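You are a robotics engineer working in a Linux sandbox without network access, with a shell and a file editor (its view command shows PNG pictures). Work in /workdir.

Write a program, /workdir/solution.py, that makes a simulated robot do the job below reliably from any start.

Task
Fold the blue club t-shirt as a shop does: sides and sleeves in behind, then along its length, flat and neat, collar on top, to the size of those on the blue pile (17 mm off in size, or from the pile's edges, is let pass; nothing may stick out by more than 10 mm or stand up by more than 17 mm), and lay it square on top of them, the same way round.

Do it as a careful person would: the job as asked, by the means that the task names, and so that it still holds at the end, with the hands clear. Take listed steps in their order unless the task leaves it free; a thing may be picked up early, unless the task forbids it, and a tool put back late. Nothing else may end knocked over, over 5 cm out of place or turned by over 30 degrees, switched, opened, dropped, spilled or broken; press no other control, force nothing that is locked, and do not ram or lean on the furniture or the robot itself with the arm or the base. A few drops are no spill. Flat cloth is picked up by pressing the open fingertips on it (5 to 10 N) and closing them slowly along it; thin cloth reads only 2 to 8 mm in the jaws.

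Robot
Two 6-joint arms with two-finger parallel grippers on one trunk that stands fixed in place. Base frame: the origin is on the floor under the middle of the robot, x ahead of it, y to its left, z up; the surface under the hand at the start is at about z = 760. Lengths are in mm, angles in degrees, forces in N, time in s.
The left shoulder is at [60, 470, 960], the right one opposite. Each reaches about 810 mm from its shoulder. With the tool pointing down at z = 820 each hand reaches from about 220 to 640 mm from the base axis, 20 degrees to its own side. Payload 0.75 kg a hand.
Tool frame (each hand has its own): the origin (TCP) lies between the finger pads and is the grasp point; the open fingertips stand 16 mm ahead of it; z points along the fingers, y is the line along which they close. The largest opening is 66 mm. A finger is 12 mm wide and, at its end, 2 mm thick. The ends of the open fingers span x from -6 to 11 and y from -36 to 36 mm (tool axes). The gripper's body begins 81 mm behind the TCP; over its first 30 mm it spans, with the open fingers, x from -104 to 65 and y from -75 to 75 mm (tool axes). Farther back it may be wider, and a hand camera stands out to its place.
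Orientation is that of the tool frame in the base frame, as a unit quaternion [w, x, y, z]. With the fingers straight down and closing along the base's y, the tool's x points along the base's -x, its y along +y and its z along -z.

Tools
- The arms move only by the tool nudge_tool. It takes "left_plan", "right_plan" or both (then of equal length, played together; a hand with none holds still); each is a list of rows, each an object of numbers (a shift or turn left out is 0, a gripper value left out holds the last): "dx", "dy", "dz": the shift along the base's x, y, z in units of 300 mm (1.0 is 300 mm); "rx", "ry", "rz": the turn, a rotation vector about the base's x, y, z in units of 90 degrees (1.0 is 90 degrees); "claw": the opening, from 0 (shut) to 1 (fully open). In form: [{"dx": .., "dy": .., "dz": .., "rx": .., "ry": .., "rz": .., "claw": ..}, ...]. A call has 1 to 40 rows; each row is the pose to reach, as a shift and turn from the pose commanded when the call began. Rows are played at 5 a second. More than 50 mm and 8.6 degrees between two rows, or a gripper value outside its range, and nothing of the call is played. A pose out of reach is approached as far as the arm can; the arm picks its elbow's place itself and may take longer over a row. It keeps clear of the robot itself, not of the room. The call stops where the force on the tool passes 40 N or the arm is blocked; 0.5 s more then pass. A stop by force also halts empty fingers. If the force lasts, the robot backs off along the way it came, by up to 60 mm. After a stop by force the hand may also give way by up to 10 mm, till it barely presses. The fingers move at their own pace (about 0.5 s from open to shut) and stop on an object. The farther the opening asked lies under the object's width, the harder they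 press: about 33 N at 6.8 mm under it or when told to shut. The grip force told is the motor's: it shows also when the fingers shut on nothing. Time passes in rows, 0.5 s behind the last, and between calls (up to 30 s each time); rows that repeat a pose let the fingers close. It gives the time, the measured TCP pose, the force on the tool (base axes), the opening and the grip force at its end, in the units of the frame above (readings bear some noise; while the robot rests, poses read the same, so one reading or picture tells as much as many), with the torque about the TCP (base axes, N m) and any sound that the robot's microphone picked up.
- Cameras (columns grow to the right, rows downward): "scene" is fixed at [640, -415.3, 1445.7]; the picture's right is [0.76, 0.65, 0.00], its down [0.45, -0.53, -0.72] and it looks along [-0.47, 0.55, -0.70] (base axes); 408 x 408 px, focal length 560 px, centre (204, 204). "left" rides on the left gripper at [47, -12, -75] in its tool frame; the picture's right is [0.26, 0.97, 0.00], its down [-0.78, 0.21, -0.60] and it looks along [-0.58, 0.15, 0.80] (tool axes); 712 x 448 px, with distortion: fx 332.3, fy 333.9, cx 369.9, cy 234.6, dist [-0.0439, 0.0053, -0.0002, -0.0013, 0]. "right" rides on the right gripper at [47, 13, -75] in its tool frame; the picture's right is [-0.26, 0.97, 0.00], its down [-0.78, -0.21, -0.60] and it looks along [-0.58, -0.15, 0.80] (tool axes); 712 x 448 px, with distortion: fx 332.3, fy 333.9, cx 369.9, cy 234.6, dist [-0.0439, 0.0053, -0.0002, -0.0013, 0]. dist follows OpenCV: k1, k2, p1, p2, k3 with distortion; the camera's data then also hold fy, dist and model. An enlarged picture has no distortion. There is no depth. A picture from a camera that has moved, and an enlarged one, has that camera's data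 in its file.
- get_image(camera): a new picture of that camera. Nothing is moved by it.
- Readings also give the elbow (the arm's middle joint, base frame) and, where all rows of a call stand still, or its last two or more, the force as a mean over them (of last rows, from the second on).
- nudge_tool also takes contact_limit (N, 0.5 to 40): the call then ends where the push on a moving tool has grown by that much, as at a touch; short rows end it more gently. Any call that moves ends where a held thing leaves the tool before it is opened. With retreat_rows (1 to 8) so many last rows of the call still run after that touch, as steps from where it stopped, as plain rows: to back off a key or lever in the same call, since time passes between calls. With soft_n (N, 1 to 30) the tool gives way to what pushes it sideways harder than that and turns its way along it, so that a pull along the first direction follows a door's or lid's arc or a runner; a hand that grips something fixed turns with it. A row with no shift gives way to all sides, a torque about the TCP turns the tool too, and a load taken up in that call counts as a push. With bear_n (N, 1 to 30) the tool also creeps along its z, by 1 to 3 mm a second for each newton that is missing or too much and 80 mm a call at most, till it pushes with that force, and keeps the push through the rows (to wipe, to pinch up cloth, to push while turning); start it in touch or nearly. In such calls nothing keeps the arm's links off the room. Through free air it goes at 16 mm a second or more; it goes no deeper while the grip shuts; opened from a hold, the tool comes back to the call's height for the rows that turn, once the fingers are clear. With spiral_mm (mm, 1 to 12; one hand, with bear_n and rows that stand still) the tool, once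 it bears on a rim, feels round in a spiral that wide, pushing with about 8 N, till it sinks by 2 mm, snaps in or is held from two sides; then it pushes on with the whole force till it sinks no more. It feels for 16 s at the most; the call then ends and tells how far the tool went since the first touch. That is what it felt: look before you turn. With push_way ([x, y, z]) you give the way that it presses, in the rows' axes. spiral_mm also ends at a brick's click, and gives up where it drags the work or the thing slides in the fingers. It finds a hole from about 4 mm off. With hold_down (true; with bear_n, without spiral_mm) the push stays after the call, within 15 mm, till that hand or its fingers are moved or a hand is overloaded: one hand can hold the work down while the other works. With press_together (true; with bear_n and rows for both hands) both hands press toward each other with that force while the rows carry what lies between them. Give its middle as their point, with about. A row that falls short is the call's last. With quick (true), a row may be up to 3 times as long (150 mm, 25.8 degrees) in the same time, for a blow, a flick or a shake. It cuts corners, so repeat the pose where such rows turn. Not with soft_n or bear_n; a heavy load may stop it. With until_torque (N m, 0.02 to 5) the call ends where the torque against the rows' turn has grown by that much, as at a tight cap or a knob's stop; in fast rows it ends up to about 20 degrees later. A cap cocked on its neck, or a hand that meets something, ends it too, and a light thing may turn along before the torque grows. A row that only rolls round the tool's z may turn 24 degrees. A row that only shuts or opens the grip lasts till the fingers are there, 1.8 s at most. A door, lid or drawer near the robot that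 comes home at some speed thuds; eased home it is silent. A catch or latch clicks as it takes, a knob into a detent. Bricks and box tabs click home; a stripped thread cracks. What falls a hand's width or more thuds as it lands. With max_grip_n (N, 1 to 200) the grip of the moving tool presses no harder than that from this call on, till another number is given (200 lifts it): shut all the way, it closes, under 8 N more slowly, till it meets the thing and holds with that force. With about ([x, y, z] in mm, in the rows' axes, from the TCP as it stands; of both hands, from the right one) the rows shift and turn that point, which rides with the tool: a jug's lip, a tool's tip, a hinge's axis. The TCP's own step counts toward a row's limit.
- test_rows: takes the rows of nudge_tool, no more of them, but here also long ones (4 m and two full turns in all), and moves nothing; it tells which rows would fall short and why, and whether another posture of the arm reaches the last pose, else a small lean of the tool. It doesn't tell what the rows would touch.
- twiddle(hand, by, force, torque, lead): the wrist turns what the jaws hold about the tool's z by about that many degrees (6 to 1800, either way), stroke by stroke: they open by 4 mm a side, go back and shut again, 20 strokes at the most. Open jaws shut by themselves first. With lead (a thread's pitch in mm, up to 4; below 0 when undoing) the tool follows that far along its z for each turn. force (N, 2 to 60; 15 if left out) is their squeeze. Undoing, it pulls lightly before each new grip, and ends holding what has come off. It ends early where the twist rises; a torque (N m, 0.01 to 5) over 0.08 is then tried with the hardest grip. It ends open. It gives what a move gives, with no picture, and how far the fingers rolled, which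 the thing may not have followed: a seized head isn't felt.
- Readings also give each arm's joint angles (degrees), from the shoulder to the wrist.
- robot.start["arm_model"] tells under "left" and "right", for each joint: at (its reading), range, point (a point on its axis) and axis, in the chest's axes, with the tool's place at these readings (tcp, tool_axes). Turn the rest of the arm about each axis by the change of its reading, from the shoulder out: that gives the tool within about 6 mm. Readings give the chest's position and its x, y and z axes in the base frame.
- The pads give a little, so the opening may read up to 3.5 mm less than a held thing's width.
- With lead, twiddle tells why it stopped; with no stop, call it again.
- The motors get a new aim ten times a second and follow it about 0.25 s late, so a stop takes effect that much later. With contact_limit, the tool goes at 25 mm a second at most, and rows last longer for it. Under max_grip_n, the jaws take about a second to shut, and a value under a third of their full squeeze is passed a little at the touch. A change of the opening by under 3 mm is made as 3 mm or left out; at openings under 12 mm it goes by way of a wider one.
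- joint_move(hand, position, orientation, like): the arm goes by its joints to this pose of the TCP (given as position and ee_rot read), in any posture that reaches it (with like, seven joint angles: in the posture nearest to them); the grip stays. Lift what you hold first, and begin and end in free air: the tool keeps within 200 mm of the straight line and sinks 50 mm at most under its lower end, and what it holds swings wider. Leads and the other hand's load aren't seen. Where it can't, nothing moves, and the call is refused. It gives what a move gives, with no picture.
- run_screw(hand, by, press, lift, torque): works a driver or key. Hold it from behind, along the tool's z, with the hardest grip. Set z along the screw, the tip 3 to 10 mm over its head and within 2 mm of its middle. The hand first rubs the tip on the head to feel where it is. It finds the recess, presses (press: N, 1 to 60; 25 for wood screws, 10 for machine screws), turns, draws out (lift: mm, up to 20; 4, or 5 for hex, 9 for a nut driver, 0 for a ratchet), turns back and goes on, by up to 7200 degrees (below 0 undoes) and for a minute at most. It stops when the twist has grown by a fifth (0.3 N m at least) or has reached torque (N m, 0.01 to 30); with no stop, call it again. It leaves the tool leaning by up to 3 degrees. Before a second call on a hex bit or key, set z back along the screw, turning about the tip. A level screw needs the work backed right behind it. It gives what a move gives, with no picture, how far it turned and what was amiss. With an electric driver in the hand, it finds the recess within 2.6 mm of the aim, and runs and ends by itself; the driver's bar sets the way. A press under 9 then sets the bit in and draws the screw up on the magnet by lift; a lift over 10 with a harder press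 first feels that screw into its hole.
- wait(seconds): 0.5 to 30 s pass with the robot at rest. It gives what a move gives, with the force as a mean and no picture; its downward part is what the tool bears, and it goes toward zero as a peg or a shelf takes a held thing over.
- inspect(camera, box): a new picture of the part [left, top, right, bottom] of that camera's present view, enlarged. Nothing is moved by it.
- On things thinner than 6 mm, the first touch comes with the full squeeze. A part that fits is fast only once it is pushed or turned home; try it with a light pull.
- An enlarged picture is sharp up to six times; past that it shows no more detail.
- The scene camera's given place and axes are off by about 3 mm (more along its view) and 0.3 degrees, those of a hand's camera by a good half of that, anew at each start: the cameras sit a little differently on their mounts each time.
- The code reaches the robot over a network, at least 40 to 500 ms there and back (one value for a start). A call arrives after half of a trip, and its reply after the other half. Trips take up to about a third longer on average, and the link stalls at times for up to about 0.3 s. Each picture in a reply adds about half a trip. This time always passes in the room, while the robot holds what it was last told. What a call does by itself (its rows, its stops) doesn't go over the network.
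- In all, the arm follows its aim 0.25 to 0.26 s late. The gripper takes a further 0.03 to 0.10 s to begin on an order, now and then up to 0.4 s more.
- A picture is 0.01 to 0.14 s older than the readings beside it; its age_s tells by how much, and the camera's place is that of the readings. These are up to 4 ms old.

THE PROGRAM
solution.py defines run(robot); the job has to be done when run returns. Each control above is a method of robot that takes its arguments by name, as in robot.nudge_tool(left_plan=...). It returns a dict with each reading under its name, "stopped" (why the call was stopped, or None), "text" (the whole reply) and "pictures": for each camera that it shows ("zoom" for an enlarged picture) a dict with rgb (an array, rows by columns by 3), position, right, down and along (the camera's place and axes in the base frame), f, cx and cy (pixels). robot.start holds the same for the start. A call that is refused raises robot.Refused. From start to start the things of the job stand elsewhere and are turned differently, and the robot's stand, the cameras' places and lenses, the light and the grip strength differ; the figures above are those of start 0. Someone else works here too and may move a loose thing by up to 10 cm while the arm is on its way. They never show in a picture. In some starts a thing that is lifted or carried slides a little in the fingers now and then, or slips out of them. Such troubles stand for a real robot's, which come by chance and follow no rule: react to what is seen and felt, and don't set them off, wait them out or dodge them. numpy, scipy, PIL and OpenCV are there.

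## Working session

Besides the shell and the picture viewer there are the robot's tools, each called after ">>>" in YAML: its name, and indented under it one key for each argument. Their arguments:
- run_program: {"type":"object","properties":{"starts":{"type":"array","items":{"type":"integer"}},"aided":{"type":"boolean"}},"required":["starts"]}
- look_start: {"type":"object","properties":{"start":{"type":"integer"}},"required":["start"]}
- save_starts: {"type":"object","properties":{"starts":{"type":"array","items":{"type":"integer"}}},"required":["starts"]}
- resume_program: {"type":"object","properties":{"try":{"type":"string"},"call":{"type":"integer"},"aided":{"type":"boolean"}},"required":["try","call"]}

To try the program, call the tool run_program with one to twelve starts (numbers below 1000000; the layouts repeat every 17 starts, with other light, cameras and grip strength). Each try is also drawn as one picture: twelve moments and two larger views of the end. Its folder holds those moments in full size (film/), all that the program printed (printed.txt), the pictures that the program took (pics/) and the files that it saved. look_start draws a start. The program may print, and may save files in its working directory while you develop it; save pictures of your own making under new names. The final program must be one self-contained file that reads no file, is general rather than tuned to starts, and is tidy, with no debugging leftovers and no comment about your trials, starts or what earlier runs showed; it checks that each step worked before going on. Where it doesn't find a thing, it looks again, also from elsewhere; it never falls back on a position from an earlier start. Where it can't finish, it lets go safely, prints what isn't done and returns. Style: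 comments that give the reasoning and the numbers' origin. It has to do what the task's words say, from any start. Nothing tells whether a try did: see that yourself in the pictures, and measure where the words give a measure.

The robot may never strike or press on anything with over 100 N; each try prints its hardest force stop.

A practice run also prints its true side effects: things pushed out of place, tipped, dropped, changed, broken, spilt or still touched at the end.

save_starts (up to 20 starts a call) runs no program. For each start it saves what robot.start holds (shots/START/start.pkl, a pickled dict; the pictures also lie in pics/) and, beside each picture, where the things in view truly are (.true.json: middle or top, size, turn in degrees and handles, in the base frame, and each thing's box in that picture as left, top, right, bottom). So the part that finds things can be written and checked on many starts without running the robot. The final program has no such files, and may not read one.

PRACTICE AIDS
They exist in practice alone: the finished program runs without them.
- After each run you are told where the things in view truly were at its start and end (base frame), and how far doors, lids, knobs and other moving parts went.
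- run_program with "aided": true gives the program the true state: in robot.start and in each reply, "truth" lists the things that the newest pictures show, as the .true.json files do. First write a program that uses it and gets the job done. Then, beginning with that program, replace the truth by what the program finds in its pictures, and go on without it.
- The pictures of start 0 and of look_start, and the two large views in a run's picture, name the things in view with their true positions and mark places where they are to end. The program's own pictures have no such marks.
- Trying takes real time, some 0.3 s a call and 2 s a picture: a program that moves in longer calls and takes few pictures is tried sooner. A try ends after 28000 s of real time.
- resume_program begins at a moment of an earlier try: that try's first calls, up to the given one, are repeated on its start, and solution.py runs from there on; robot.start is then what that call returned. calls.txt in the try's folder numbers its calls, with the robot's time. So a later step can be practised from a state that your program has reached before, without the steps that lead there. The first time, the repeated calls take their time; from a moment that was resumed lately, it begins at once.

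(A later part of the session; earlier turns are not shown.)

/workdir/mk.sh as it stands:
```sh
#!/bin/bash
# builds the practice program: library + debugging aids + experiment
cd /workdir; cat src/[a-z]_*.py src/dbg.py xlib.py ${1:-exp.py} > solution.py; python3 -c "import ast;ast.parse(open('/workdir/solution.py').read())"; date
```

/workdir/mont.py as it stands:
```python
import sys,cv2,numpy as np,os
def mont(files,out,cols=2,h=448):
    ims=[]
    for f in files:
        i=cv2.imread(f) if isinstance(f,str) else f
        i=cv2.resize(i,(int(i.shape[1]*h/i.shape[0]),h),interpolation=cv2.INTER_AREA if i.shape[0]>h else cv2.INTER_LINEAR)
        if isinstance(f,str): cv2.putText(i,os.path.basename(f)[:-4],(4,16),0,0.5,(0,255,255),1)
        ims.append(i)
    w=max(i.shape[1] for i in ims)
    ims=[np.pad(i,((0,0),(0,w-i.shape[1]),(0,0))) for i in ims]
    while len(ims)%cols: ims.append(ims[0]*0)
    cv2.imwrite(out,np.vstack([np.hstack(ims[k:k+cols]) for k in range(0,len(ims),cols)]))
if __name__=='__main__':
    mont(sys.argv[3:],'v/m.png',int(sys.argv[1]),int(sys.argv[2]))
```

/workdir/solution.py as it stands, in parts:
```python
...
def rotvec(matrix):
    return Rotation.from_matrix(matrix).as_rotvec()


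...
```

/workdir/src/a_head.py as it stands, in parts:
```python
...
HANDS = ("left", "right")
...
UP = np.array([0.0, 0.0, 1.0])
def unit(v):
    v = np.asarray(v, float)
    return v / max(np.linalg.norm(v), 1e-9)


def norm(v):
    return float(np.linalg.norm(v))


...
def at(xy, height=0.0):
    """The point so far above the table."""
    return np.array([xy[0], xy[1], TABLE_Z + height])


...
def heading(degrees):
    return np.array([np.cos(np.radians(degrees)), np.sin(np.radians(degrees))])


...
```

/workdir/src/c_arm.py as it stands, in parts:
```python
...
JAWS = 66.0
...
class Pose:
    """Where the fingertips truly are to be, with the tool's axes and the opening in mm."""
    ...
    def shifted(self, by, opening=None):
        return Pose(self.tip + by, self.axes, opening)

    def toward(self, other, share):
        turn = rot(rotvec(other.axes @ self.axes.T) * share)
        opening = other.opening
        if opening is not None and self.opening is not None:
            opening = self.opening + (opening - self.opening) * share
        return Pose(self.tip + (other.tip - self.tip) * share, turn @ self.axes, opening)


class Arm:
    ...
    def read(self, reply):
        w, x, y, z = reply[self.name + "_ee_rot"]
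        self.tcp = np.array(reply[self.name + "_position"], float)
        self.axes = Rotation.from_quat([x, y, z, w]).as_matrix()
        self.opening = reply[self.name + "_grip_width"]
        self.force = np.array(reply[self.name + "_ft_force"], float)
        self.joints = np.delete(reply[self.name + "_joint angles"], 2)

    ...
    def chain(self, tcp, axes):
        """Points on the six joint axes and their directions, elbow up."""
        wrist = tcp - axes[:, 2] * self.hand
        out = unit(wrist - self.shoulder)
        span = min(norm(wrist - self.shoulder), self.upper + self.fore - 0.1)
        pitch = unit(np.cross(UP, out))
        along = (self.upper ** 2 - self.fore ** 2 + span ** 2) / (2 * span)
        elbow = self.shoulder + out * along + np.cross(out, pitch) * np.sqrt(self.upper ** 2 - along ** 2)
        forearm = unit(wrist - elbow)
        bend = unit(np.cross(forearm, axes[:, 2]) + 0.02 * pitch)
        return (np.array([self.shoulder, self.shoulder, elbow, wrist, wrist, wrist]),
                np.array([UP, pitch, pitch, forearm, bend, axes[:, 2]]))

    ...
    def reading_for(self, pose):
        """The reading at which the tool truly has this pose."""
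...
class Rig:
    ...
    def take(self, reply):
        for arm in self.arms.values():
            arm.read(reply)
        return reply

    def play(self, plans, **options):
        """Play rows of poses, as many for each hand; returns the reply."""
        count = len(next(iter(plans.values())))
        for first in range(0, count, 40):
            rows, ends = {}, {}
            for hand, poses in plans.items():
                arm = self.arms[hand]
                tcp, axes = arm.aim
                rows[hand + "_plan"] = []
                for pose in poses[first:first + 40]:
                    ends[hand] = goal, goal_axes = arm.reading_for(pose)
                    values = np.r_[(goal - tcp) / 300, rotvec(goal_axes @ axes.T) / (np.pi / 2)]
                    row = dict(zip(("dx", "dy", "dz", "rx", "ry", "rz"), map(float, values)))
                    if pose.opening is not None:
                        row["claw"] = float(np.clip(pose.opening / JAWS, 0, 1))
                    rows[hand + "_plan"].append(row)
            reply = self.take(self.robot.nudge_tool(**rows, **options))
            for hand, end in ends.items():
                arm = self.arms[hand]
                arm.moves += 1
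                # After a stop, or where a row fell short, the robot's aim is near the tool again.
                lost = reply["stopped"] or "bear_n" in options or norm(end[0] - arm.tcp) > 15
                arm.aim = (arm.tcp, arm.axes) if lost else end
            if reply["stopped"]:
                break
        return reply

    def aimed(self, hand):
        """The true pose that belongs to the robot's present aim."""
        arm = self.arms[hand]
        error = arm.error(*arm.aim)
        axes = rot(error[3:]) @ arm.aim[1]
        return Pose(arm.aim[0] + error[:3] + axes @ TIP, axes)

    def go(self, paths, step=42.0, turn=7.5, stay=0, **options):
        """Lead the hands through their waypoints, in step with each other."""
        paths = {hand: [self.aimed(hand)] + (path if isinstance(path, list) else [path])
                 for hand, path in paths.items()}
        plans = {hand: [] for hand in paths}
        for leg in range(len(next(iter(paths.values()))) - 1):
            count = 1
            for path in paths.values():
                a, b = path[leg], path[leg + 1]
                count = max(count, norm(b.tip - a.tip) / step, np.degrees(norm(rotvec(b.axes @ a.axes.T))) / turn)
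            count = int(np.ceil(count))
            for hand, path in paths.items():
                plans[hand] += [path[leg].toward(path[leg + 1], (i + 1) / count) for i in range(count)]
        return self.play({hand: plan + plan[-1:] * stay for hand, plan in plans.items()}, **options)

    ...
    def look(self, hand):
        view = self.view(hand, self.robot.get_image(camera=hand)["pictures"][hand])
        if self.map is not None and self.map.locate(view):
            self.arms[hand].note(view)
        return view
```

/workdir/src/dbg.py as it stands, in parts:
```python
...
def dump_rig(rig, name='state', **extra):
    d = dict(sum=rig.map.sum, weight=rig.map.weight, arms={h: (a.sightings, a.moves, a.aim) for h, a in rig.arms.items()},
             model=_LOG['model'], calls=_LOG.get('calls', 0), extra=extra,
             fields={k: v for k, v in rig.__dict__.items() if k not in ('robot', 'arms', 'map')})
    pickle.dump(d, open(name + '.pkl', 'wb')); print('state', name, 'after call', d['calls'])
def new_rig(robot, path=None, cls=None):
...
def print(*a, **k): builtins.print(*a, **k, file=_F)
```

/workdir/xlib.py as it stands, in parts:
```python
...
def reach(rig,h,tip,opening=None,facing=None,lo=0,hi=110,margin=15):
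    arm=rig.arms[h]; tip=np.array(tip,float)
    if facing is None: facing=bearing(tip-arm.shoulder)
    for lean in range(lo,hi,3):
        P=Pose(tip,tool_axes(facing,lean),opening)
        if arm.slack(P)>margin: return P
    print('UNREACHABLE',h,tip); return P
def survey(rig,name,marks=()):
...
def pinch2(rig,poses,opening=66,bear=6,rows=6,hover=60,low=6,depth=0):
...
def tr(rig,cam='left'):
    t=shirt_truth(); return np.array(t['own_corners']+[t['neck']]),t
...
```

View /workdir/v/m.png

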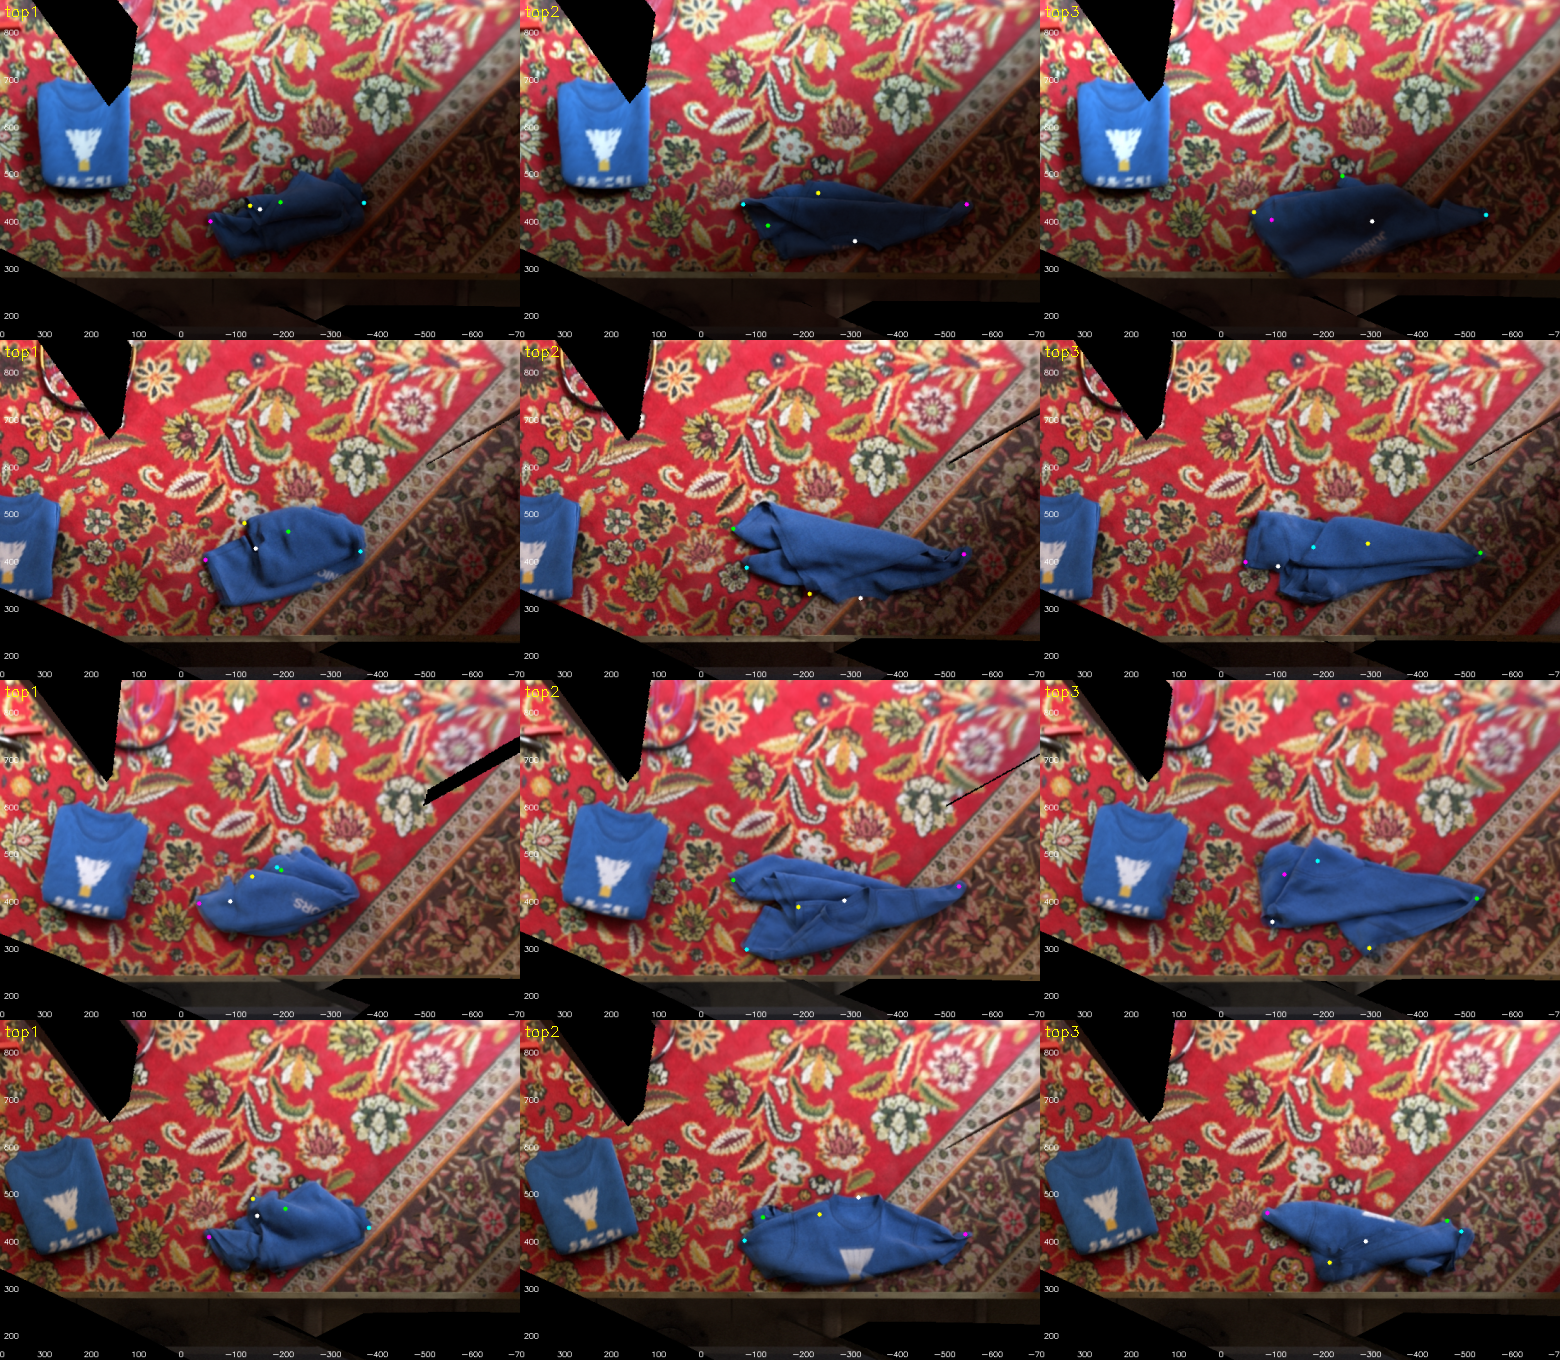

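```bash
cd /workdir; grep -E "^(state|top)" runs/007_start12/log.txt runs/007_start7/log.txt| cut -c1-60,170-420; cat > exp.py <<'EOF'
def run(robot):
    rig=new_rig(robot,'/workdir/runs/007_start12/top2.pkl')
    rig.look('left'); K,t=tr(rig); a,b=K[3],K[2]; u=unit((b-a)*[1,1,0]); a=a+u*12; b=b-u*12
    pinch2(rig,{'left':reach(rig,'left',at(a)),'right':reach(rig,'right',at(b))},opening=50,bear=4,rows=1)
    D=norm((a-b)[:2]); print('D',D)
    def both(x,c,z,d): return {'left':reach(rig,'left',[x,c+d/2,z]),'right':reach(rig,'right',[x,c-d/2,z])}
    def path(*ws): 
        P=[both(*w) for w in ws]; return {h:[p[h] for p in P] for h in HANDS}
    rig.go(path((410,-300,900,D),(430,-140,1220,D)))
    rig.robot.get_image(camera='scene'); print(tr(rig))
    rig.go(path((430,-140,1220,D+15)));
    rig.robot.get_image(camera='scene'); print(tr(rig))
    dump_rig(rig,'hang')
    rig.go(path((690,-140,1170,D+10),(690,-140,1120,D+10),(500,-140,900,D+10),(330,-140,780,D+10)))
    rig.go({h:[rig.aimed(h).shifted(0,66),rig.aimed(h).shifted(UP*100,66)] for h in HANDS})
    survey(rig,'flat'); dump_rig(rig,'flat')
EOF
./mk.sh
```

```text
runs/007_start12/log.txt:top1 {'name': 'blue club t-shirt',  762.0], [422.0, -43.0, 764.0]], 'top_z': 814.0, 'own_corners': [[469.0, -209.0, 777.0], [490.0, -140.0, 770.0], [409.0, -46.0, 771.0], [429.0, -385.0, 764.0]], 'lies_open': 0.29, 'neck': [455.0, -149.0, 761.0]}
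runs/007_start12/log.txt:state top1 after call 25
runs/007_start12/log.txt:top2 {'name': 'blue club t-shirt',  766.0], [455.0, -102.0, 773.0]], 'top_z': 800.0, 'own_corners': [[452.0, -119.0, 762.0], [457.0, -239.0, 762.0], [416.0, -548.0, 776.0], [402.0, -79.0, 775.0]], 'lies_open': 0.44, 'neck': [493.0, -321.0, 762.0]}
runs/007_start12/log.txt:state top2 after call 45
runs/007_start12/log.txt:top3 {'name': 'blue club t-shirt', 763.0], [444.0, -80.0, 761.0]], 'top_z': 805.0, 'own_corners': [[444.0, -467.0, 765.0], [355.0, -217.0, 791.0], [461.0, -85.0, 776.0], [422.0, -497.0, 804.0]], 'lies_open': 0.31, 'neck': [401.0, -294.0, 788.0]}
runs/007_start12/log.txt:state top3 after call 65
runs/007_start7/log.txt:top1 {'name': 'blue club t-shirt', '62.0], [406.0, -24.0, 768.0]], 'top_z': 813.0, 'own_corners': [[467.0, -199.0, 775.0], [453.0, -138.0, 770.0], [396.0, -26.0, 769.0], [472.0, -190.0, 763.0]], 'lies_open': 0.27, 'neck': [401.0, -91.0, 762.0]}
runs/007_start7/log.txt:state top1 after call 25
runs/007_start7/log.txt:top2 {'name': 'blue club t-shirt', '67.0], [456.0, -51.0, 772.0]], 'top_z': 802.0, 'own_corners': [[445.0, -56.0, 774.0], [388.0, -194.0, 790.0], [432.0, -534.0, 777.0], [298.0, -84.0, 770.0]], 'lies_open': 0.43, 'neck': [402.0, -291.0, 790.0]}
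runs/007_start7/log.txt:state top2 after call 45
runs/007_start7/log.txt:top3 {'name': 'blue club t-shirt', '67.0], [349.0, -83.0, 773.0]], 'top_z': 800.0, 'own_corners': [[406.0, -530.0, 780.0], [301.0, -301.0, 776.0], [458.0, -122.0, 761.0], [486.0, -192.0, 770.0]], 'lies_open': 0.46, 'neck': [357.0, -96.0, 770.0]}
runs/007_start7/log.txt:state top3 after call 65
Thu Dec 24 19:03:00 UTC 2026
```

>>> resume_program:
  try: "007_start12"
  call: 45
  aided: true

```text
start 12: the program ran to its end; ended at 135 s after 24 calls; force stops 0; side effects: none; picture: runs/008_start12/film.png
truly, at the start (base frame, mm): blue club t-shirt middle [456.0, -50.0, 782.0], its own corners (two of the hem, then the upper outer ends) [[507.0, -28.0, 763.0], [451.0, -55.0, 762.0], [425.0, 13.0, 761.0], [495.0, -166.0, 762.0]], the middle of its top edge [409.0, -83.0, 762.0], 22% lying open; folded club t-shirt middle [488.0, 257.0, 791.0], turned -72.0 degrees; folded club t-shirt middle [497.0, 267.0, 770.0], turned -74.0 degrees
truly, at the end (base frame, mm): blue club t-shirt middle [417.0, -138.0, 765.0], its own corners (two of the hem, then the upper outer ends) [[626.0, 15.0, 774.0], [622.0, -295.0, 769.0], [294.0, -377.0, 784.0], [342.0, 104.0, 775.0]], the middle of its top edge [401.0, -143.0, 766.0], 76% lying open; folded club t-shirt middle [488.0, 257.0, 791.0], turned -72.0 degrees; folded club t-shirt middle [497.0, 267.0, 770.0], turned -74.0 degrees
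```

```bash
cd /workdir; cut -c1-220 runs/008_start12/log.txt | grep -v "^ \[" | head -40; python3 mont.py 2 480 runs/008_start12/flat.png $(ls runs/008_start12/pics/*_scene.png | tail -1) $(ls runs/008_start12/pics/*_left.png | tail -4 | head -2)
```

```text
   #47 t=102.2 real=1 n=10  l:[399.5, -78.6, 828.0] w=66.0 F=[-8.8, 15.1, 1.0] r:[412.1, -543.6, 840.9] w=65.8 F=[1.8, -0.1, 2.8] 
   #50 t=105.9 real=2 n=2  l:[401.1, -81.4, 791.4] w=49.9 F=[2.4, -2.4, 3.0] r:[417.1, -544.7, 797.0] w=49.7 F=[1.5, -0.2, 3.0] 
   #51 t=107.3 real=3 n=2  l:[400.5, -81.2, 775.1] w=49.9 F=[-8.1, 16.1, 5.3] r:[418.1, -545.2, 781.6] w=49.7 F=[2.0, -0.4, 3.0] 
low {'left': array([0.4, 3.7, 3.8]), 'right': array([ 1.2, -1.6,  5.8])}
   #52 t=108.8 real=4 n=3 {'bear_n': 4} l:[401.0, -84.0, 774.5] w=49.9 F=[-9.0, 16.3, 6.2] r:[418.5, -545.2, 777.0] w=49.7 F=[2.0, -1.2, 4.2] 
pressed {'left': array([1. , 0.8, 3.1]), 'right': array([ 2. , -1.9,  1. ])}
   #55 t=111.9 real=7 n=1 {'bear_n': 4} l:[397.2, -88.6, 775.1] w=3.4 F=[-7.7, 13.3, 7.0] r:[418.4, -545.4, 775.8] w=2.2 F=[1.4, -0.1, 14.2] 
shut {'left': (array([-2.7, -3.9,  3.7]), 3.4), 'right': (array([ 2. , -2.1, -0.2]), 2.2)}
D 445.20890869632905
   #58 t=116.7 real=16 n=13  l:[431.5, 81.4, 1213.7] w=3.4 F=[-3.3, 1.9, -7.1] r:[428.5, -369.9, 1227.1] w=1.9 F=[-10.8, -3.2, -10.7] 
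(array([[ 431.,   -1.,  878.],
       [ 429., -301.,  881.],
       [ 425., -369., 1232.],
       [ 428.,   82., 1214.],
       [ 479., -151., 1128.]]), {'name': 'blue club t-shirt', 'centre': [426.0, -150.0, 1088.0], 'corners': [[405.0, -373.0, 1225.0], [431.0, -368.0, 1222.0], [433.0, 79.0, 1224.0], [418.0, 89.0, 1207.0]], 'top_z': 1232.
   #60 t=118.4 real=3 n=1  l:[424.1, 95.8, 1237.1] w=3.4 F=[10.0, -12.0, 11.4] r:[429.8, -375.8, 1227.9] w=1.9 F=[-11.2, -1.6, -11.3] 
(array([[ 423.,   16.,  904.],
       [ 419., -282.,  894.],
       [ 427., -375., 1233.],
       [ 421.,   96., 1236.],
       [ 457., -141., 1151.]]), {'name': 'blue club t-shirt', 'centre': [422.0, -141.0, 1111.0], 'corners': [[412.0, 102.0, 1229.0], [413.0, -385.0, 1207.0], [432.0, -374.0, 1222.0], [426.0, 93.0, 1246.0]], 'top_z': 1248
state hang after call 61
   #62 t=124.7 real=19 n=23  l:[328.6, 101.3, 801.7] w=3.4 F=[5.8, -8.0, -4.6] r:[331.1, -373.7, 787.6] w=1.9 F=[7.6, 2.1, -4.8] 
   #63 t=126.8 real=7 n=4  l:[327.9, 103.8, 896.5] w=66.0 F=[0.5, 1.8, -4.1] r:[325.2, -375.5, 884.4] w=65.8 F=[-0.7, 0.4, -4.2] 
   #64 t=129.2 real=1 n=7  l:[308.2, 114.8, 1142.1] w=66.0 F=[-6.9, 11.3, -8.9] r:[313.3, -337.5, 1136.9] w=65.8 F=[-5.5, -3.6, -5.0] 
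   #67 t=133.3 real=1 n=4  l:[399.1, 124.5, 1123.4] w=66.0 F=[-6.0, 5.2, -3.3] r:[423.9, -259.9, 1105.5] w=65.8 F=[-9.8, -7.4, -7.0] 
flat {'name': 'blue club t-shirt', 'centre': [417.0, -138.0, 765.0], 'corners': [[293.0, -384.0, 772.0], [622.0, -295.0, 769.0], [626.0, 15.0, 774.0], [319.0, 106.0, 768.0]], 'top_z': 787.0, 'own_corners': [[626.0, 15.0,
state flat after call 69
```

View /workdir/v/m.png

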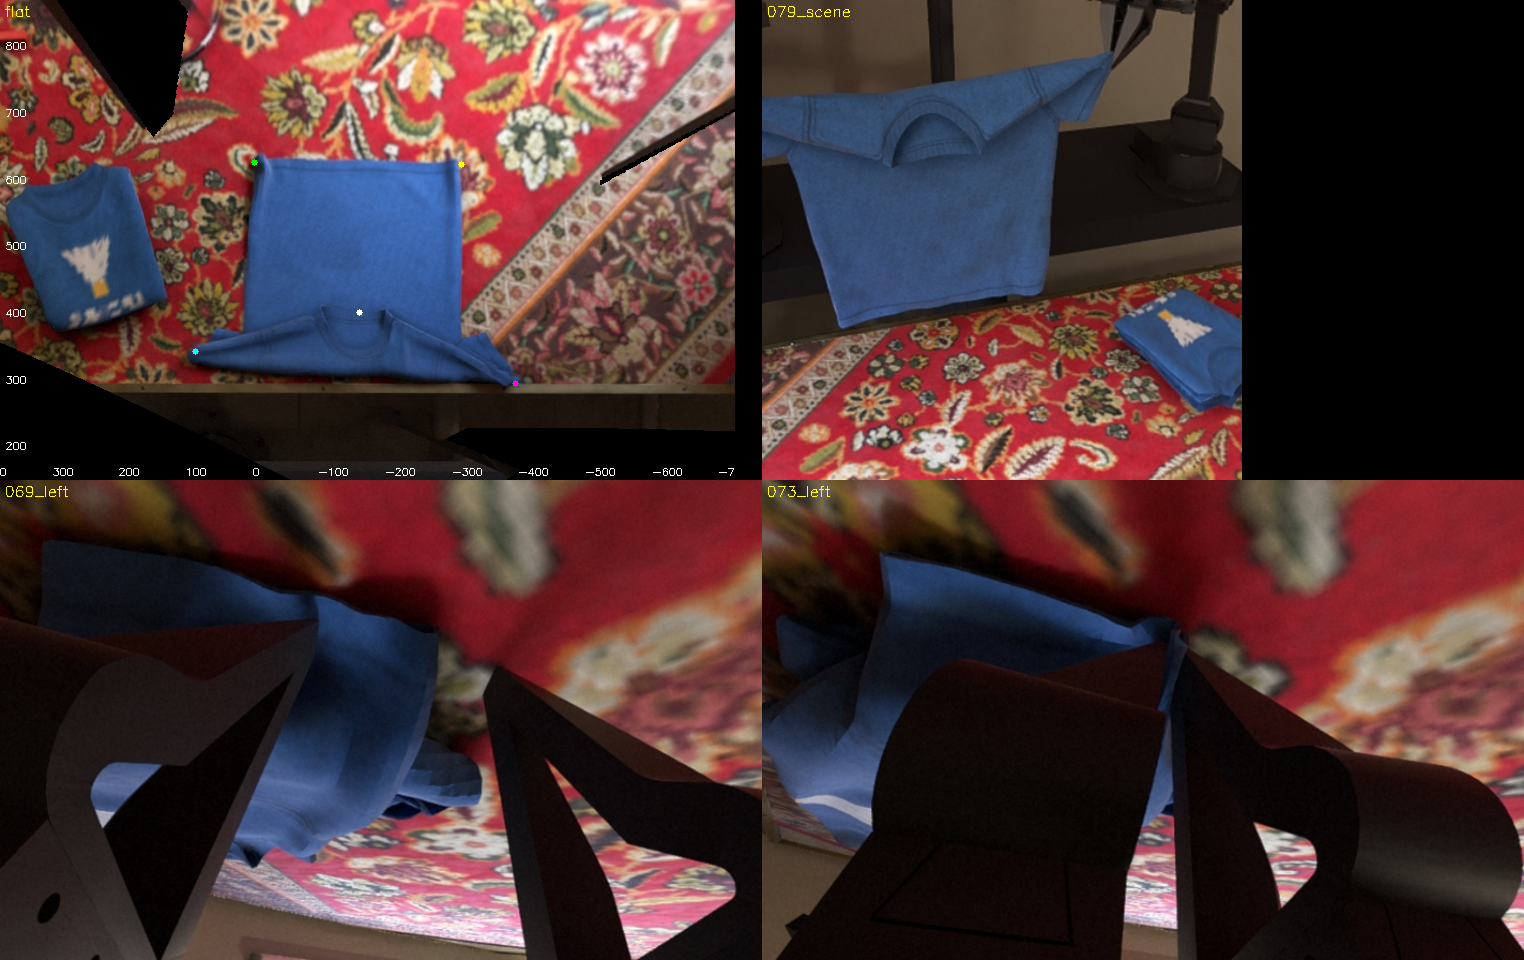

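```bash
cd /workdir; cat >> xlib.py <<'EOF'
def bothp(rig,*ws):
    P=[{'left':reach(rig,'left',[x,c+d/2,z]),'right':reach(rig,'right',[x,c-d/2,z])} for x,c,z,d in ws]
    return {h:[p[h] for p in P] for h in HANDS}
def letgo(rig,hs=HANDS,o=40):
    rig.go({h:[rig.aimed(h).shifted(0,o),rig.aimed(h).shifted(UP*90,o)] for h in hs})
EOF
cat > exp.py <<'EOF'
def run(robot):
    rig=new_rig(robot,'/workdir/runs/008_start12/flat.pkl')
    for name,way in (('hemA',-1),('hemB',1)):
        rig.look('left'); K,t=tr(rig); a,b=K[0],K[1]; u=unit((b-a)*[1,1,0]); n=unit((K[4]-(a+b)/2)*[1,1,0]); a=a+u*10+n*10; b=b-u*10+n*10
        pinch2(rig,{'left':reach(rig,'left',at(a)),'right':reach(rig,'right',at(b))},opening=44,bear=4,rows=1)
        D=norm((a-b)[:2]); print('D',D); D+=8; c=-130
        rig.go(bothp(rig,(a[0]+way*60,c,900,D),(480,c,1220,D)))
        rig.robot.get_image(camera='scene'); print(tr(rig))
        dump_rig(rig,name+'hang')
        if way<0: rig.go(bothp(rig,(720,c,1200,D),(720,c,1150,D),(510,c,910,D),(315,c,780,D)))
        else: rig.go(bothp(rig,(300,c,1200,D),(300,c,1150,D),(510,c,910,D),(680,c,785,D)))
        letgo(rig)
        survey(rig,name); dump_rig(rig,name)
EOF
./mk.sh
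```

```text
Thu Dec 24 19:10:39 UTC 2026
```

>>> resume_program:
  try: "008_start12"
  call: 69
  aided: true

```text
start 12: the program crashed; ended at 161 s after 15 calls; force stops 0; side effects: club tee is still touched; picture: runs/009_start12/film.png
truly, at the start (base frame, mm): blue club t-shirt middle [456.0, -50.0, 782.0], its own corners (two of the hem, then the upper outer ends) [[507.0, -28.0, 763.0], [451.0, -55.0, 762.0], [425.0, 13.0, 761.0], [495.0, -166.0, 762.0]], the middle of its top edge [409.0, -83.0, 762.0], 22% lying open; folded club t-shirt middle [488.0, 257.0, 791.0], turned -72.0 degrees; folded club t-shirt middle [497.0, 267.0, 770.0], turned -74.0 degrees
truly, at the end (base frame, mm): blue club t-shirt middle [476.0, -136.0, 997.0], its own corners (two of the hem, then the upper outer ends) [[491.0, 9.0, 1207.0], [489.0, -288.0, 1207.0], [488.0, -310.0, 861.0], [505.0, 30.0, 867.0]], the middle of its top edge [479.0, -137.0, 803.0], 14% lying open
Traceback (most recent call last):
  File "solution.py", line 656, in run
    if way<0: rig.go(bothp(rig,(720,c,1200,D),(720,c,1150,D),(510,c,910,D),(315,c,780,D)))
              ~~~~~~^^^^^^^^^^^^^^^^^^^^^^^^^^^^^^^^^^^^^^^^^^^^^^^^^^^^^^^^^^^^^^^^^^^^^^
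  File "solution.py", line 481, in go
    return self.play({hand: plan + plan[-1:] * stay for hand, plan in plans.items()}, **options)
           ~~~~~~~~~^^^^^^^^^^^^^^^^^^^^^^^^^^^^^^^^^^^^^^^^^^^^^^^^^^^^^^^^^^^^^^^^^^^^^^^^^^^^
  File "solution.py", line 450, in play
    reply = self.take(self.robot.nudge_tool(**rows, **options))
                      ~~~~~~~~~~~~~~~~~~~~~^^^^^^^^^^^^^^^^^^^
  File "solution.py", line 510, in call
    t = time.time(); r = fn(**kw); s.calls += 1; _LOG['calls'] = _LOG.get('calls', 0) + 1
                         ~~^^^^^^
Refused: row 8 steps farther than a row can; nothing moved
```

```bash
cd /workdir; python3 - <<'EOF'
s=open('src/c_arm.py').read()
s=s.replace('''        bend = unit(np.cross(forearm, axes[:, 2]) + 0.02 * pitch)
''','''        bend = np.cross(forearm, axes[:, 2])
        bend = unit(bend * np.sign(bend @ pitch + 0.3 * norm(bend)) + 0.05 * pitch)
''')
old=s[s.index('    def play(self'):s.index('    def aimed(self')]
new='''    def rows(self, plans):
        """The poses as readings, split where a step would pass the limit of 50 mm and 8.6 degrees."""
        last = {hand: Pose(*self.arms[hand].aim) for hand in plans}
        rows = []
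        for poses in zip(*plans.values()):
            row = {hand: Pose(*self.arms[hand].reading_for(pose), pose.opening) for hand, pose in zip(plans, poses)}
            parts = max(last[hand].steps_to(row[hand], 49.0, 8.4) for hand in plans)
            rows += [{hand: last[hand].toward(row[hand], (i + 1) / parts) for hand in plans} for i in range(parts)]
            last = row
        return rows

    def play(self, plans, **options):
        """Play rows of poses, as many for each hand; returns the reply."""
        rows = self.rows(plans)
        for first in range(0, len(rows), 40):
            part, arguments = rows[first:first + 40], {}
            for hand in plans:
                tcp, axes = self.arms[hand].aim
                arguments[hand + "_plan"] = plan = []
                for pose in (row[hand] for row in part):
                    values = np.r_[(pose.tip - tcp) / 300, rotvec(pose.axes @ axes.T) / (np.pi / 2)]
                    plan.append(dict(zip(("dx", "dy", "dz", "rx", "ry", "rz"), map(float, values))))
                    if pose.opening is not None:
                        plan[-1]["claw"] = float(np.clip(pose.opening / JAWS, 0, 1))
            reply = self.take(self.robot.nudge_tool(**arguments, **options))
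            for hand, end in part[-1].items():
                arm = self.arms[hand]
                arm.moves += 1
                # After a stop, or where a row fell short, the robot's aim is near the tool again.
                lost = reply["stopped"] or "bear_n" in options or norm(end.tip - arm.tcp) > 20
                arm.aim = (arm.tcp, arm.axes) if lost else (end.tip, end.axes)
            if reply["stopped"]:
                break
        return reply

'''
s=s.replace(old,new)
s=s.replace('''            count = 1
            for path in paths.values():
                a, b = path[leg], path[leg + 1]
                count = max(count, norm(b.tip - a.tip) / step, np.degrees(norm(rotvec(b.axes @ a.axes.T))) / turn)
            count = int(np.ceil(count))
''','''            count = max(path[leg].steps_to(path[leg + 1], step, turn) for path in paths.values())
''')
s=s.replace('''    def toward(self, other, share):''','''    def steps_to(self, other, step, turn):
        angle = np.degrees(norm(rotvec(other.axes @ self.axes.T)))
        return int(np.ceil(max(1, norm(other.tip - self.tip) / step, angle / turn)))

    def toward(self, other, share):''')
open('src/c_arm.py','w').write(s)
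EOF
./mk.sh
```

```text
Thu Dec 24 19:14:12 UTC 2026
```

>>> resume_program:
  try: "008_start12"
  call: 69
  aided: true

```text
start 12: the program ran to its end; ended at 216 s after 44 calls; force stops 0; side effects: none; picture: runs/010_start12/film.png
truly, at the start (base frame, mm): blue club t-shirt middle [456.0, -50.0, 782.0], its own corners (two of the hem, then the upper outer ends) [[507.0, -28.0, 763.0], [451.0, -55.0, 762.0], [425.0, 13.0, 761.0], [495.0, -166.0, 762.0]], the middle of its top edge [409.0, -83.0, 762.0], 22% lying open; folded club t-shirt middle [488.0, 257.0, 791.0], turned -72.0 degrees; folded club t-shirt middle [497.0, 267.0, 770.0], turned -74.0 degrees
truly, at the end (base frame, mm): blue club t-shirt middle [704.0, -118.0, 785.0], its own corners (two of the hem, then the upper outer ends) [[665.0, -41.0, 832.0], [749.0, -226.0, 824.0], [748.0, -301.0, 761.0], [703.0, 50.0, 769.0]], the middle of its top edge [708.0, -121.0, 762.0], 21% lying open; folded club t-shirt middle [488.0, 257.0, 791.0], turned -72.0 degrees; folded club t-shirt middle [497.0, 267.0, 770.0], turned -74.0 degrees
```

```bash
cd /workdir; cut -c1-250 runs/010_start12/log.txt | grep -E "^   #|^D|^hemA|UNRE" | cut -c1-200| tail -22; python3 mont.py 2 480 runs/010_start12/hem{A,B}.png $(ls runs/010_start12/pics/*_scene.png | tail -2)
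```

```text
   #82 t=159.9 real=13 n=12  l:[483.1, 18.8, 1204.5] w=2.4 F=[1.0, -2.0, -4.7] r:[485.8, -289.1, 1222.6] w=3.6 F=[-0.3, 1.4, -6.1] 
UNREACHABLE left [ 720.   19. 1200.]
UNREACHABLE left [ 720.   19. 1150.]
   #84 t=163.5 real=9 n=28  l:[673.4, 15.7, 1202.2] w=2.4 F=[-13.6, -5.7, 6.1] r:[712.2, -285.5, 1194.4] w=3.6 F=[-16.9, -2.0, -7.8] left hand out of reach, approached as far as the arm can: row 8 (ro
   #85 t=167.3 real=11 n=4  l:[681.6, 27.8, 1213.5] w=40.3 F=[-1.5, -0.4, -1.4] r:[716.4, -298.8, 1226.6] w=39.6 F=[-16.2, -4.0, -9.0] left hand out of reach, approached as far as the arm can: row 2 (
   #86 t=171.5 real=3 n=15  l:[303.2, 125.0, 1156.9] w=66.0 F=[0.4, 1.8, 1.6] r:[313.2, -339.3, 1157.3] w=65.5 F=[7.6, 2.6, 5.2] 
   #89 t=179.7 real=2 n=4  l:[396.9, 131.8, 1115.6] w=66.0 F=[1.1, -1.8, 3.8] r:[418.9, -261.4, 1123.7] w=65.5 F=[-9.9, -6.4, -7.4] 
hemA {'name': 'blue club t-shirt', 'centre': [704.0, -118.0, 785.0], 'corners': [[648.0, 45.0, 761.0], [700.0, -293.0, 768.0], [757.0, -302.0, 765.0], [703.0, 50.0, 769.0]], 'top_z': 849.0, 'own_corne
UNREACHABLE left [669.9 -40.1 760. ]
   #93 t=188.9 real=2 n=14  l:[526.2, 40.5, 949.3] w=66.0 F=[-1.1, -0.1, 2.2] r:[597.6, -236.9, 963.8] w=65.5 F=[2.0, 1.4, 4.8] left hand out of reach, approached as far as the arm can: row 8 (row 8: 
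   #96 t=194.0 real=1 n=7  l:[526.3, 39.3, 945.9] w=43.9 F=[-1.0, 0.4, 3.7] r:[617.5, -234.5, 937.8] w=43.7 F=[2.7, 2.0, 3.3] left hand out of reach, approached as far as the arm can: row 1 (row 1: th
   #97 t=195.4 real=1 n=17  l:[526.2, 38.4, 940.6] w=43.9 F=[-3.5, 5.4, 3.0] r:[622.6, -232.6, 926.0] w=43.7 F=[-4.1, -1.8, 1.9] left hand out of reach, approached as far as the arm can: row 1 (row 1:
   #98 t=196.5 real=0 n=8 {'bear_n': 4} l:[526.6, 38.5, 940.9] w=43.9 F=[-2.0, 2.2, 2.7] r:[640.1, -233.3, 895.5] w=43.7 F=[-13.2, -5.0, -0.5] left hand out of reach, approached as far as the arm can:
   #101 t=199.1 real=1 n=1 {'bear_n': 4} l:[526.0, 37.8, 940.7] w=0.0 F=[-2.9, 2.0, 2.6] r:[641.7, -233.4, 896.2] w=0.0 F=[-9.5, -3.5, 1.3] 
D 183.17726250739776
UNREACHABLE left [729.9 -34.4 900. ]
   #104 t=201.6 real=1 n=17  l:[527.1, 37.4, 938.2] w=0.0 F=[-4.9, 7.0, 4.5] r:[652.0, -232.8, 896.9] w=0.0 F=[-12.5, -4.0, 0.8] left hand out of reach, approached as far as the arm can: row 1 (row 1:
UNREACHABLE left [680.  -34.4 785. ]
   #106 t=203.5 real=1 n=33  l:[528.0, 37.5, 938.5] w=0.0 F=[-0.2, 0.2, -0.1] r:[630.1, -237.2, 914.6] w=0.0 F=[14.6, 6.0, -0.7] left hand out of reach, approached as far as the arm can: row 1 (row 1:
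   #107 t=205.6 real=1 n=4  l:[528.9, 36.6, 1014.9] w=40.1 F=[-0.7, 0.2, -5.4] r:[629.8, -235.0, 1000.2] w=40.1 F=[-0.7, 0.0, -4.7] 
   #108 t=208.3 real=1 n=9  l:[308.1, 115.7, 1144.0] w=66.0 F=[-7.0, 9.8, -8.6] r:[318.3, -331.7, 1163.4] w=66.0 F=[7.4, 2.2, 5.7] 
   #111 t=214.3 real=1 n=4  l:[403.1, 125.9, 1127.2] w=66.0 F=[3.1, -4.6, 6.1] r:[425.5, -255.6, 1133.6] w=66.0 F=[-11.2, -8.0, -8.7] 
```

View /workdir/v/m.png

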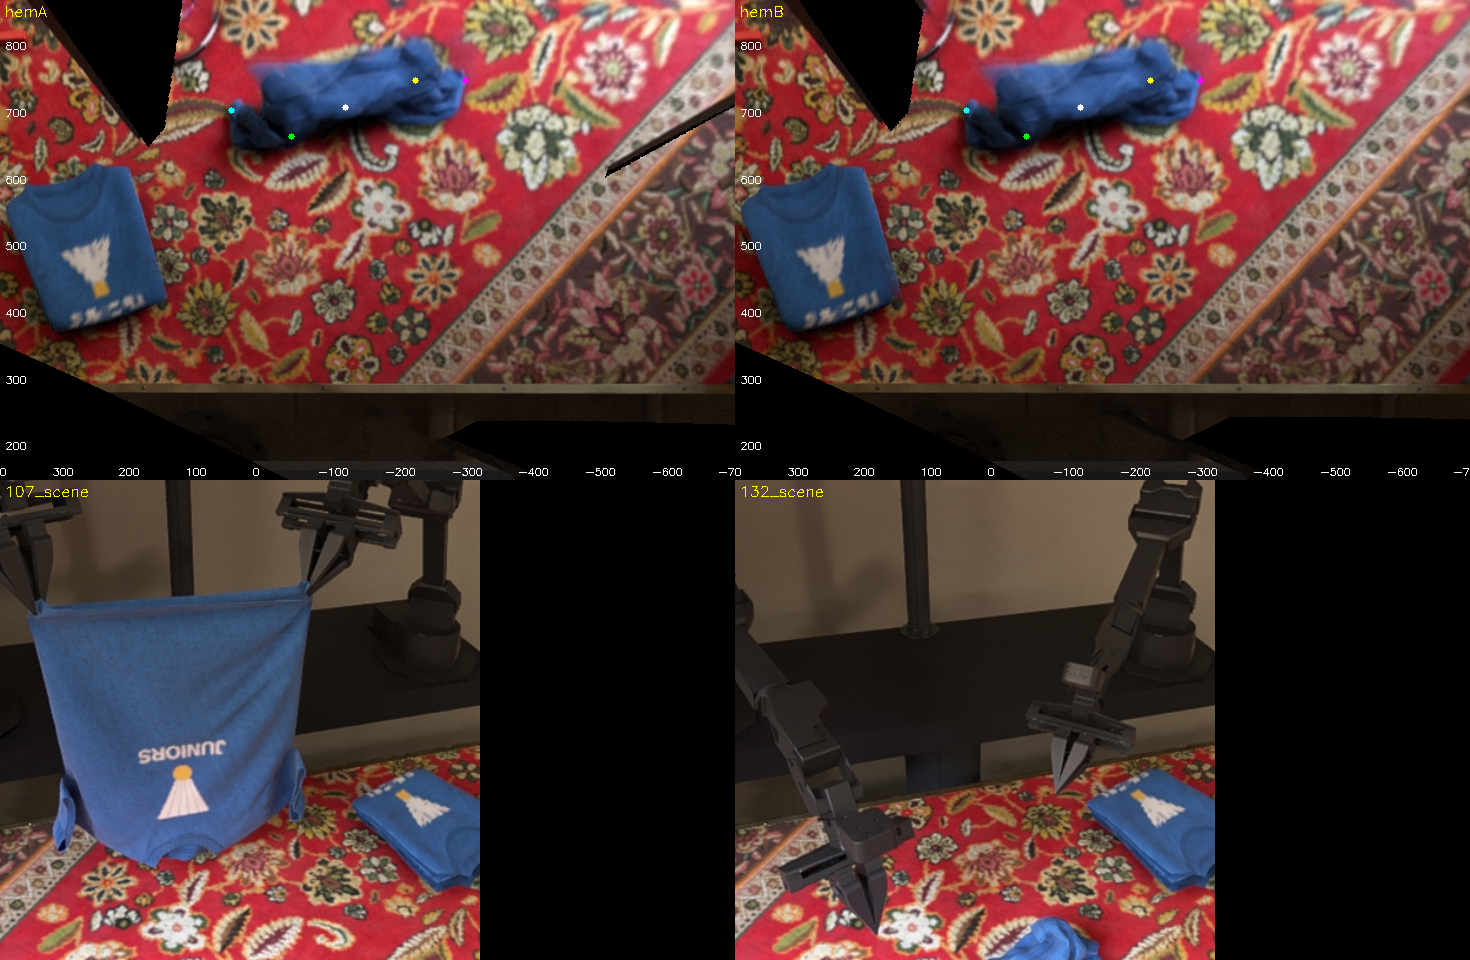

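```bash
cd /workdir; grep state runs/010_start12/log.txt; cat >> xlib.py <<'EOF'
def pairp(rig,*ws):
    P=[{'left':reach(rig,'left',at(a,z)),'right':reach(rig,'right',at(b,z))} for a,b,z in ws]
    return {h:[p[h] for p in P] for h in HANDS}
EOF
cat > exp.py <<'EOF'
def run(robot):
    rig=new_rig(robot,'/workdir/runs/010_start12/hemAhang.pkl')
    D=norm(rig.pose('left').tip-rig.pose('right').tip); c=-125
    rig.go(bothp(rig,(290,c,1200,D),(290,c,1150,D),(500,c,900,D),(655,c,790,D)))
    letgo(rig); survey(rig,'hemB'); dump_rig(rig,'hemB')
    K,t=tr(rig); a,b=K[0],K[3]; cen=np.array(t['centre']); a=a+unit((cen-a)*[1,1,0])*12; b=b+unit((cen-b)*[1,1,0])*10
    pinch2(rig,{'left':reach(rig,'left',at(a)),'right':reach(rig,'right',at(b))},opening=44,bear=4,rows=1)
    D=312
    def W(m,ang,z): u=heading(ang)*D/2; return (np.array(m)+u,np.array(m)-u,z)
    rig.go(pairp(rig,W((480,0),0,120),W((470,-30),20,300),W((470,-80),60,480),W((480,-110),100,500)))
    rig.robot.get_image(camera='scene'); print(tr(rig)); dump_rig(rig,'sidehang')
    rig.go(pairp(rig,W((690,-100),105,440),W((680,-100),105,380),W((480,-100),90,150),W((290,-100),78,25)))
    letgo(rig); survey(rig,'side'); dump_rig(rig,'side')
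EOF
./mk.sh
```

```text
state hemAhang after call 83
state hemA after call 91
state hemBhang after call 105
state hemB after call 113
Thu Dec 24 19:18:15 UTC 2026
```

>>> resume_program:
  try: "010_start12"
  call: 83
  aided: true

```text
start 12: the program ran to its end; ended at 232 s after 29 calls; force stops 0; side effects: none; picture: runs/011_start12/film.png
truly, at the start (base frame, mm): blue club t-shirt middle [456.0, -50.0, 782.0], its own corners (two of the hem, then the upper outer ends) [[507.0, -28.0, 763.0], [451.0, -55.0, 762.0], [425.0, 13.0, 761.0], [495.0, -166.0, 762.0]], the middle of its top edge [409.0, -83.0, 762.0], 22% lying open; folded club t-shirt middle [488.0, 257.0, 791.0], turned -72.0 degrees; folded club t-shirt middle [497.0, 267.0, 770.0], turned -74.0 degrees
truly, at the end (base frame, mm): blue club t-shirt middle [421.0, -161.0, 763.0], its own corners (two of the hem, then the upper outer ends) [[312.0, 71.0, 776.0], [591.0, 19.0, 771.0], [637.0, -306.0, 770.0], [276.0, -231.0, 690.0]], the middle of its top edge [410.0, -298.0, 770.0], 79% lying open; folded club t-shirt middle [488.0, 257.0, 791.0], turned -72.0 degrees; folded club t-shirt middle [497.0, 267.0, 770.0], turned -74.0 degrees
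```

```bash
cd /workdir; cut -c1-250 runs/011_start12/log.txt | grep -E "^   #|^D|^hemA|UNRE|state" | cut -c1-200| tail -22; python3 mont.py 2 480 runs/011_start12/{hemB,side}.png $(ls runs/011_start12/pics/*_scene.png | tail -1) runs/011_start12/film/11*
```

```text
   #84 t=165.6 real=15 n=20  l:[629.3, 30.5, 813.1] w=2.4 F=[-10.8, 6.9, 2.8] r:[651.3, -271.6, 797.0] w=3.6 F=[-12.7, -2.0, 2.3] 
   #85 t=168.7 real=9 n=4  l:[635.0, 37.6, 879.7] w=40.3 F=[-0.5, 0.2, -4.8] r:[656.1, -284.2, 881.1] w=40.3 F=[-10.9, -2.8, -0.9] 
   #86 t=171.9 real=2 n=11  l:[336.2, 112.7, 1152.7] w=66.0 F=[-7.2, 11.7, -10.0] r:[323.9, -341.9, 1141.8] w=66.0 F=[5.7, 0.9, 2.8] left hand out of reach, approached as far as the arm can: row 11 (r
   #89 t=178.8 real=1 n=4  l:[400.4, 128.9, 1106.7] w=66.0 F=[11.6, -13.6, 8.0] r:[427.0, -265.5, 1112.5] w=66.0 F=[-9.8, -6.6, -8.1] 
state hemB after call 91
   #92 t=186.8 real=2 n=10  l:[643.9, 37.2, 814.4] w=66.0 F=[-15.0, 9.7, 3.9] r:[376.6, 27.2, 828.8] w=66.0 F=[-10.6, -14.9, 0.8] 
   #95 t=193.2 real=3 n=1  l:[643.7, 38.6, 774.2] w=43.9 F=[-14.4, 10.1, 4.7] r:[375.9, 31.7, 793.5] w=43.9 F=[-0.2, -0.1, 2.9] 
   #96 t=194.5 real=4 n=2  l:[652.4, 33.3, 774.0] w=44.2 F=[-16.7, 13.5, 4.9] r:[375.0, 34.5, 780.9] w=43.9 F=[-10.1, -17.8, 6.1] left hand out of reach, approached as far as the arm can: row 2 (row 2
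   #97 t=196.1 real=5 n=3 {'bear_n': 4} l:[652.7, 33.2, 774.0] w=44.2 F=[-15.5, 12.2, 5.4] r:[375.0, 34.8, 780.8] w=43.7 F=[-8.4, -17.3, 6.6] left hand out of reach, approached as far as the arm can: 
   #100 t=203.3 real=24 n=1 {'bear_n': 4} l:[652.5, 32.2, 774.4] w=1.9 F=[-8.5, 7.2, 5.3] r:[372.4, 40.0, 780.7] w=7.7 F=[3.5, 3.8, 7.9] 
   #103 t=209.3 real=18 n=19  l:[455.1, 39.3, 1259.4] w=1.9 F=[12.9, -15.9, 11.4] r:[497.0, -256.4, 1266.8] w=2.9 F=[-3.5, 3.4, -1.4] 
state sidehang after call 104
   #105 t=215.7 real=19 n=24  l:[321.4, 42.9, 803.8] w=1.9 F=[4.4, -14.0, -1.9] r:[266.2, -266.1, 812.2] w=2.2 F=[6.2, 11.3, -3.2] 
   #106 t=217.6 real=6 n=4  l:[327.1, 56.2, 881.5] w=39.8 F=[0.2, -0.4, -4.1] r:[260.1, -276.8, 893.9] w=40.3 F=[-1.8, -0.8, -3.6] 
   #107 t=219.9 real=3 n=7  l:[309.9, 115.6, 1140.7] w=66.0 F=[-8.4, 12.1, -9.5] r:[315.5, -332.2, 1147.3] w=66.0 F=[-5.9, -3.3, -5.3] 
   #110 t=228.5 real=2 n=4  l:[408.0, 128.9, 1124.7] w=66.0 F=[0.6, -1.6, 4.9] r:[428.3, -257.3, 1117.5] w=66.0 F=[-10.8, -6.2, -7.6] 
state side after call 112
```

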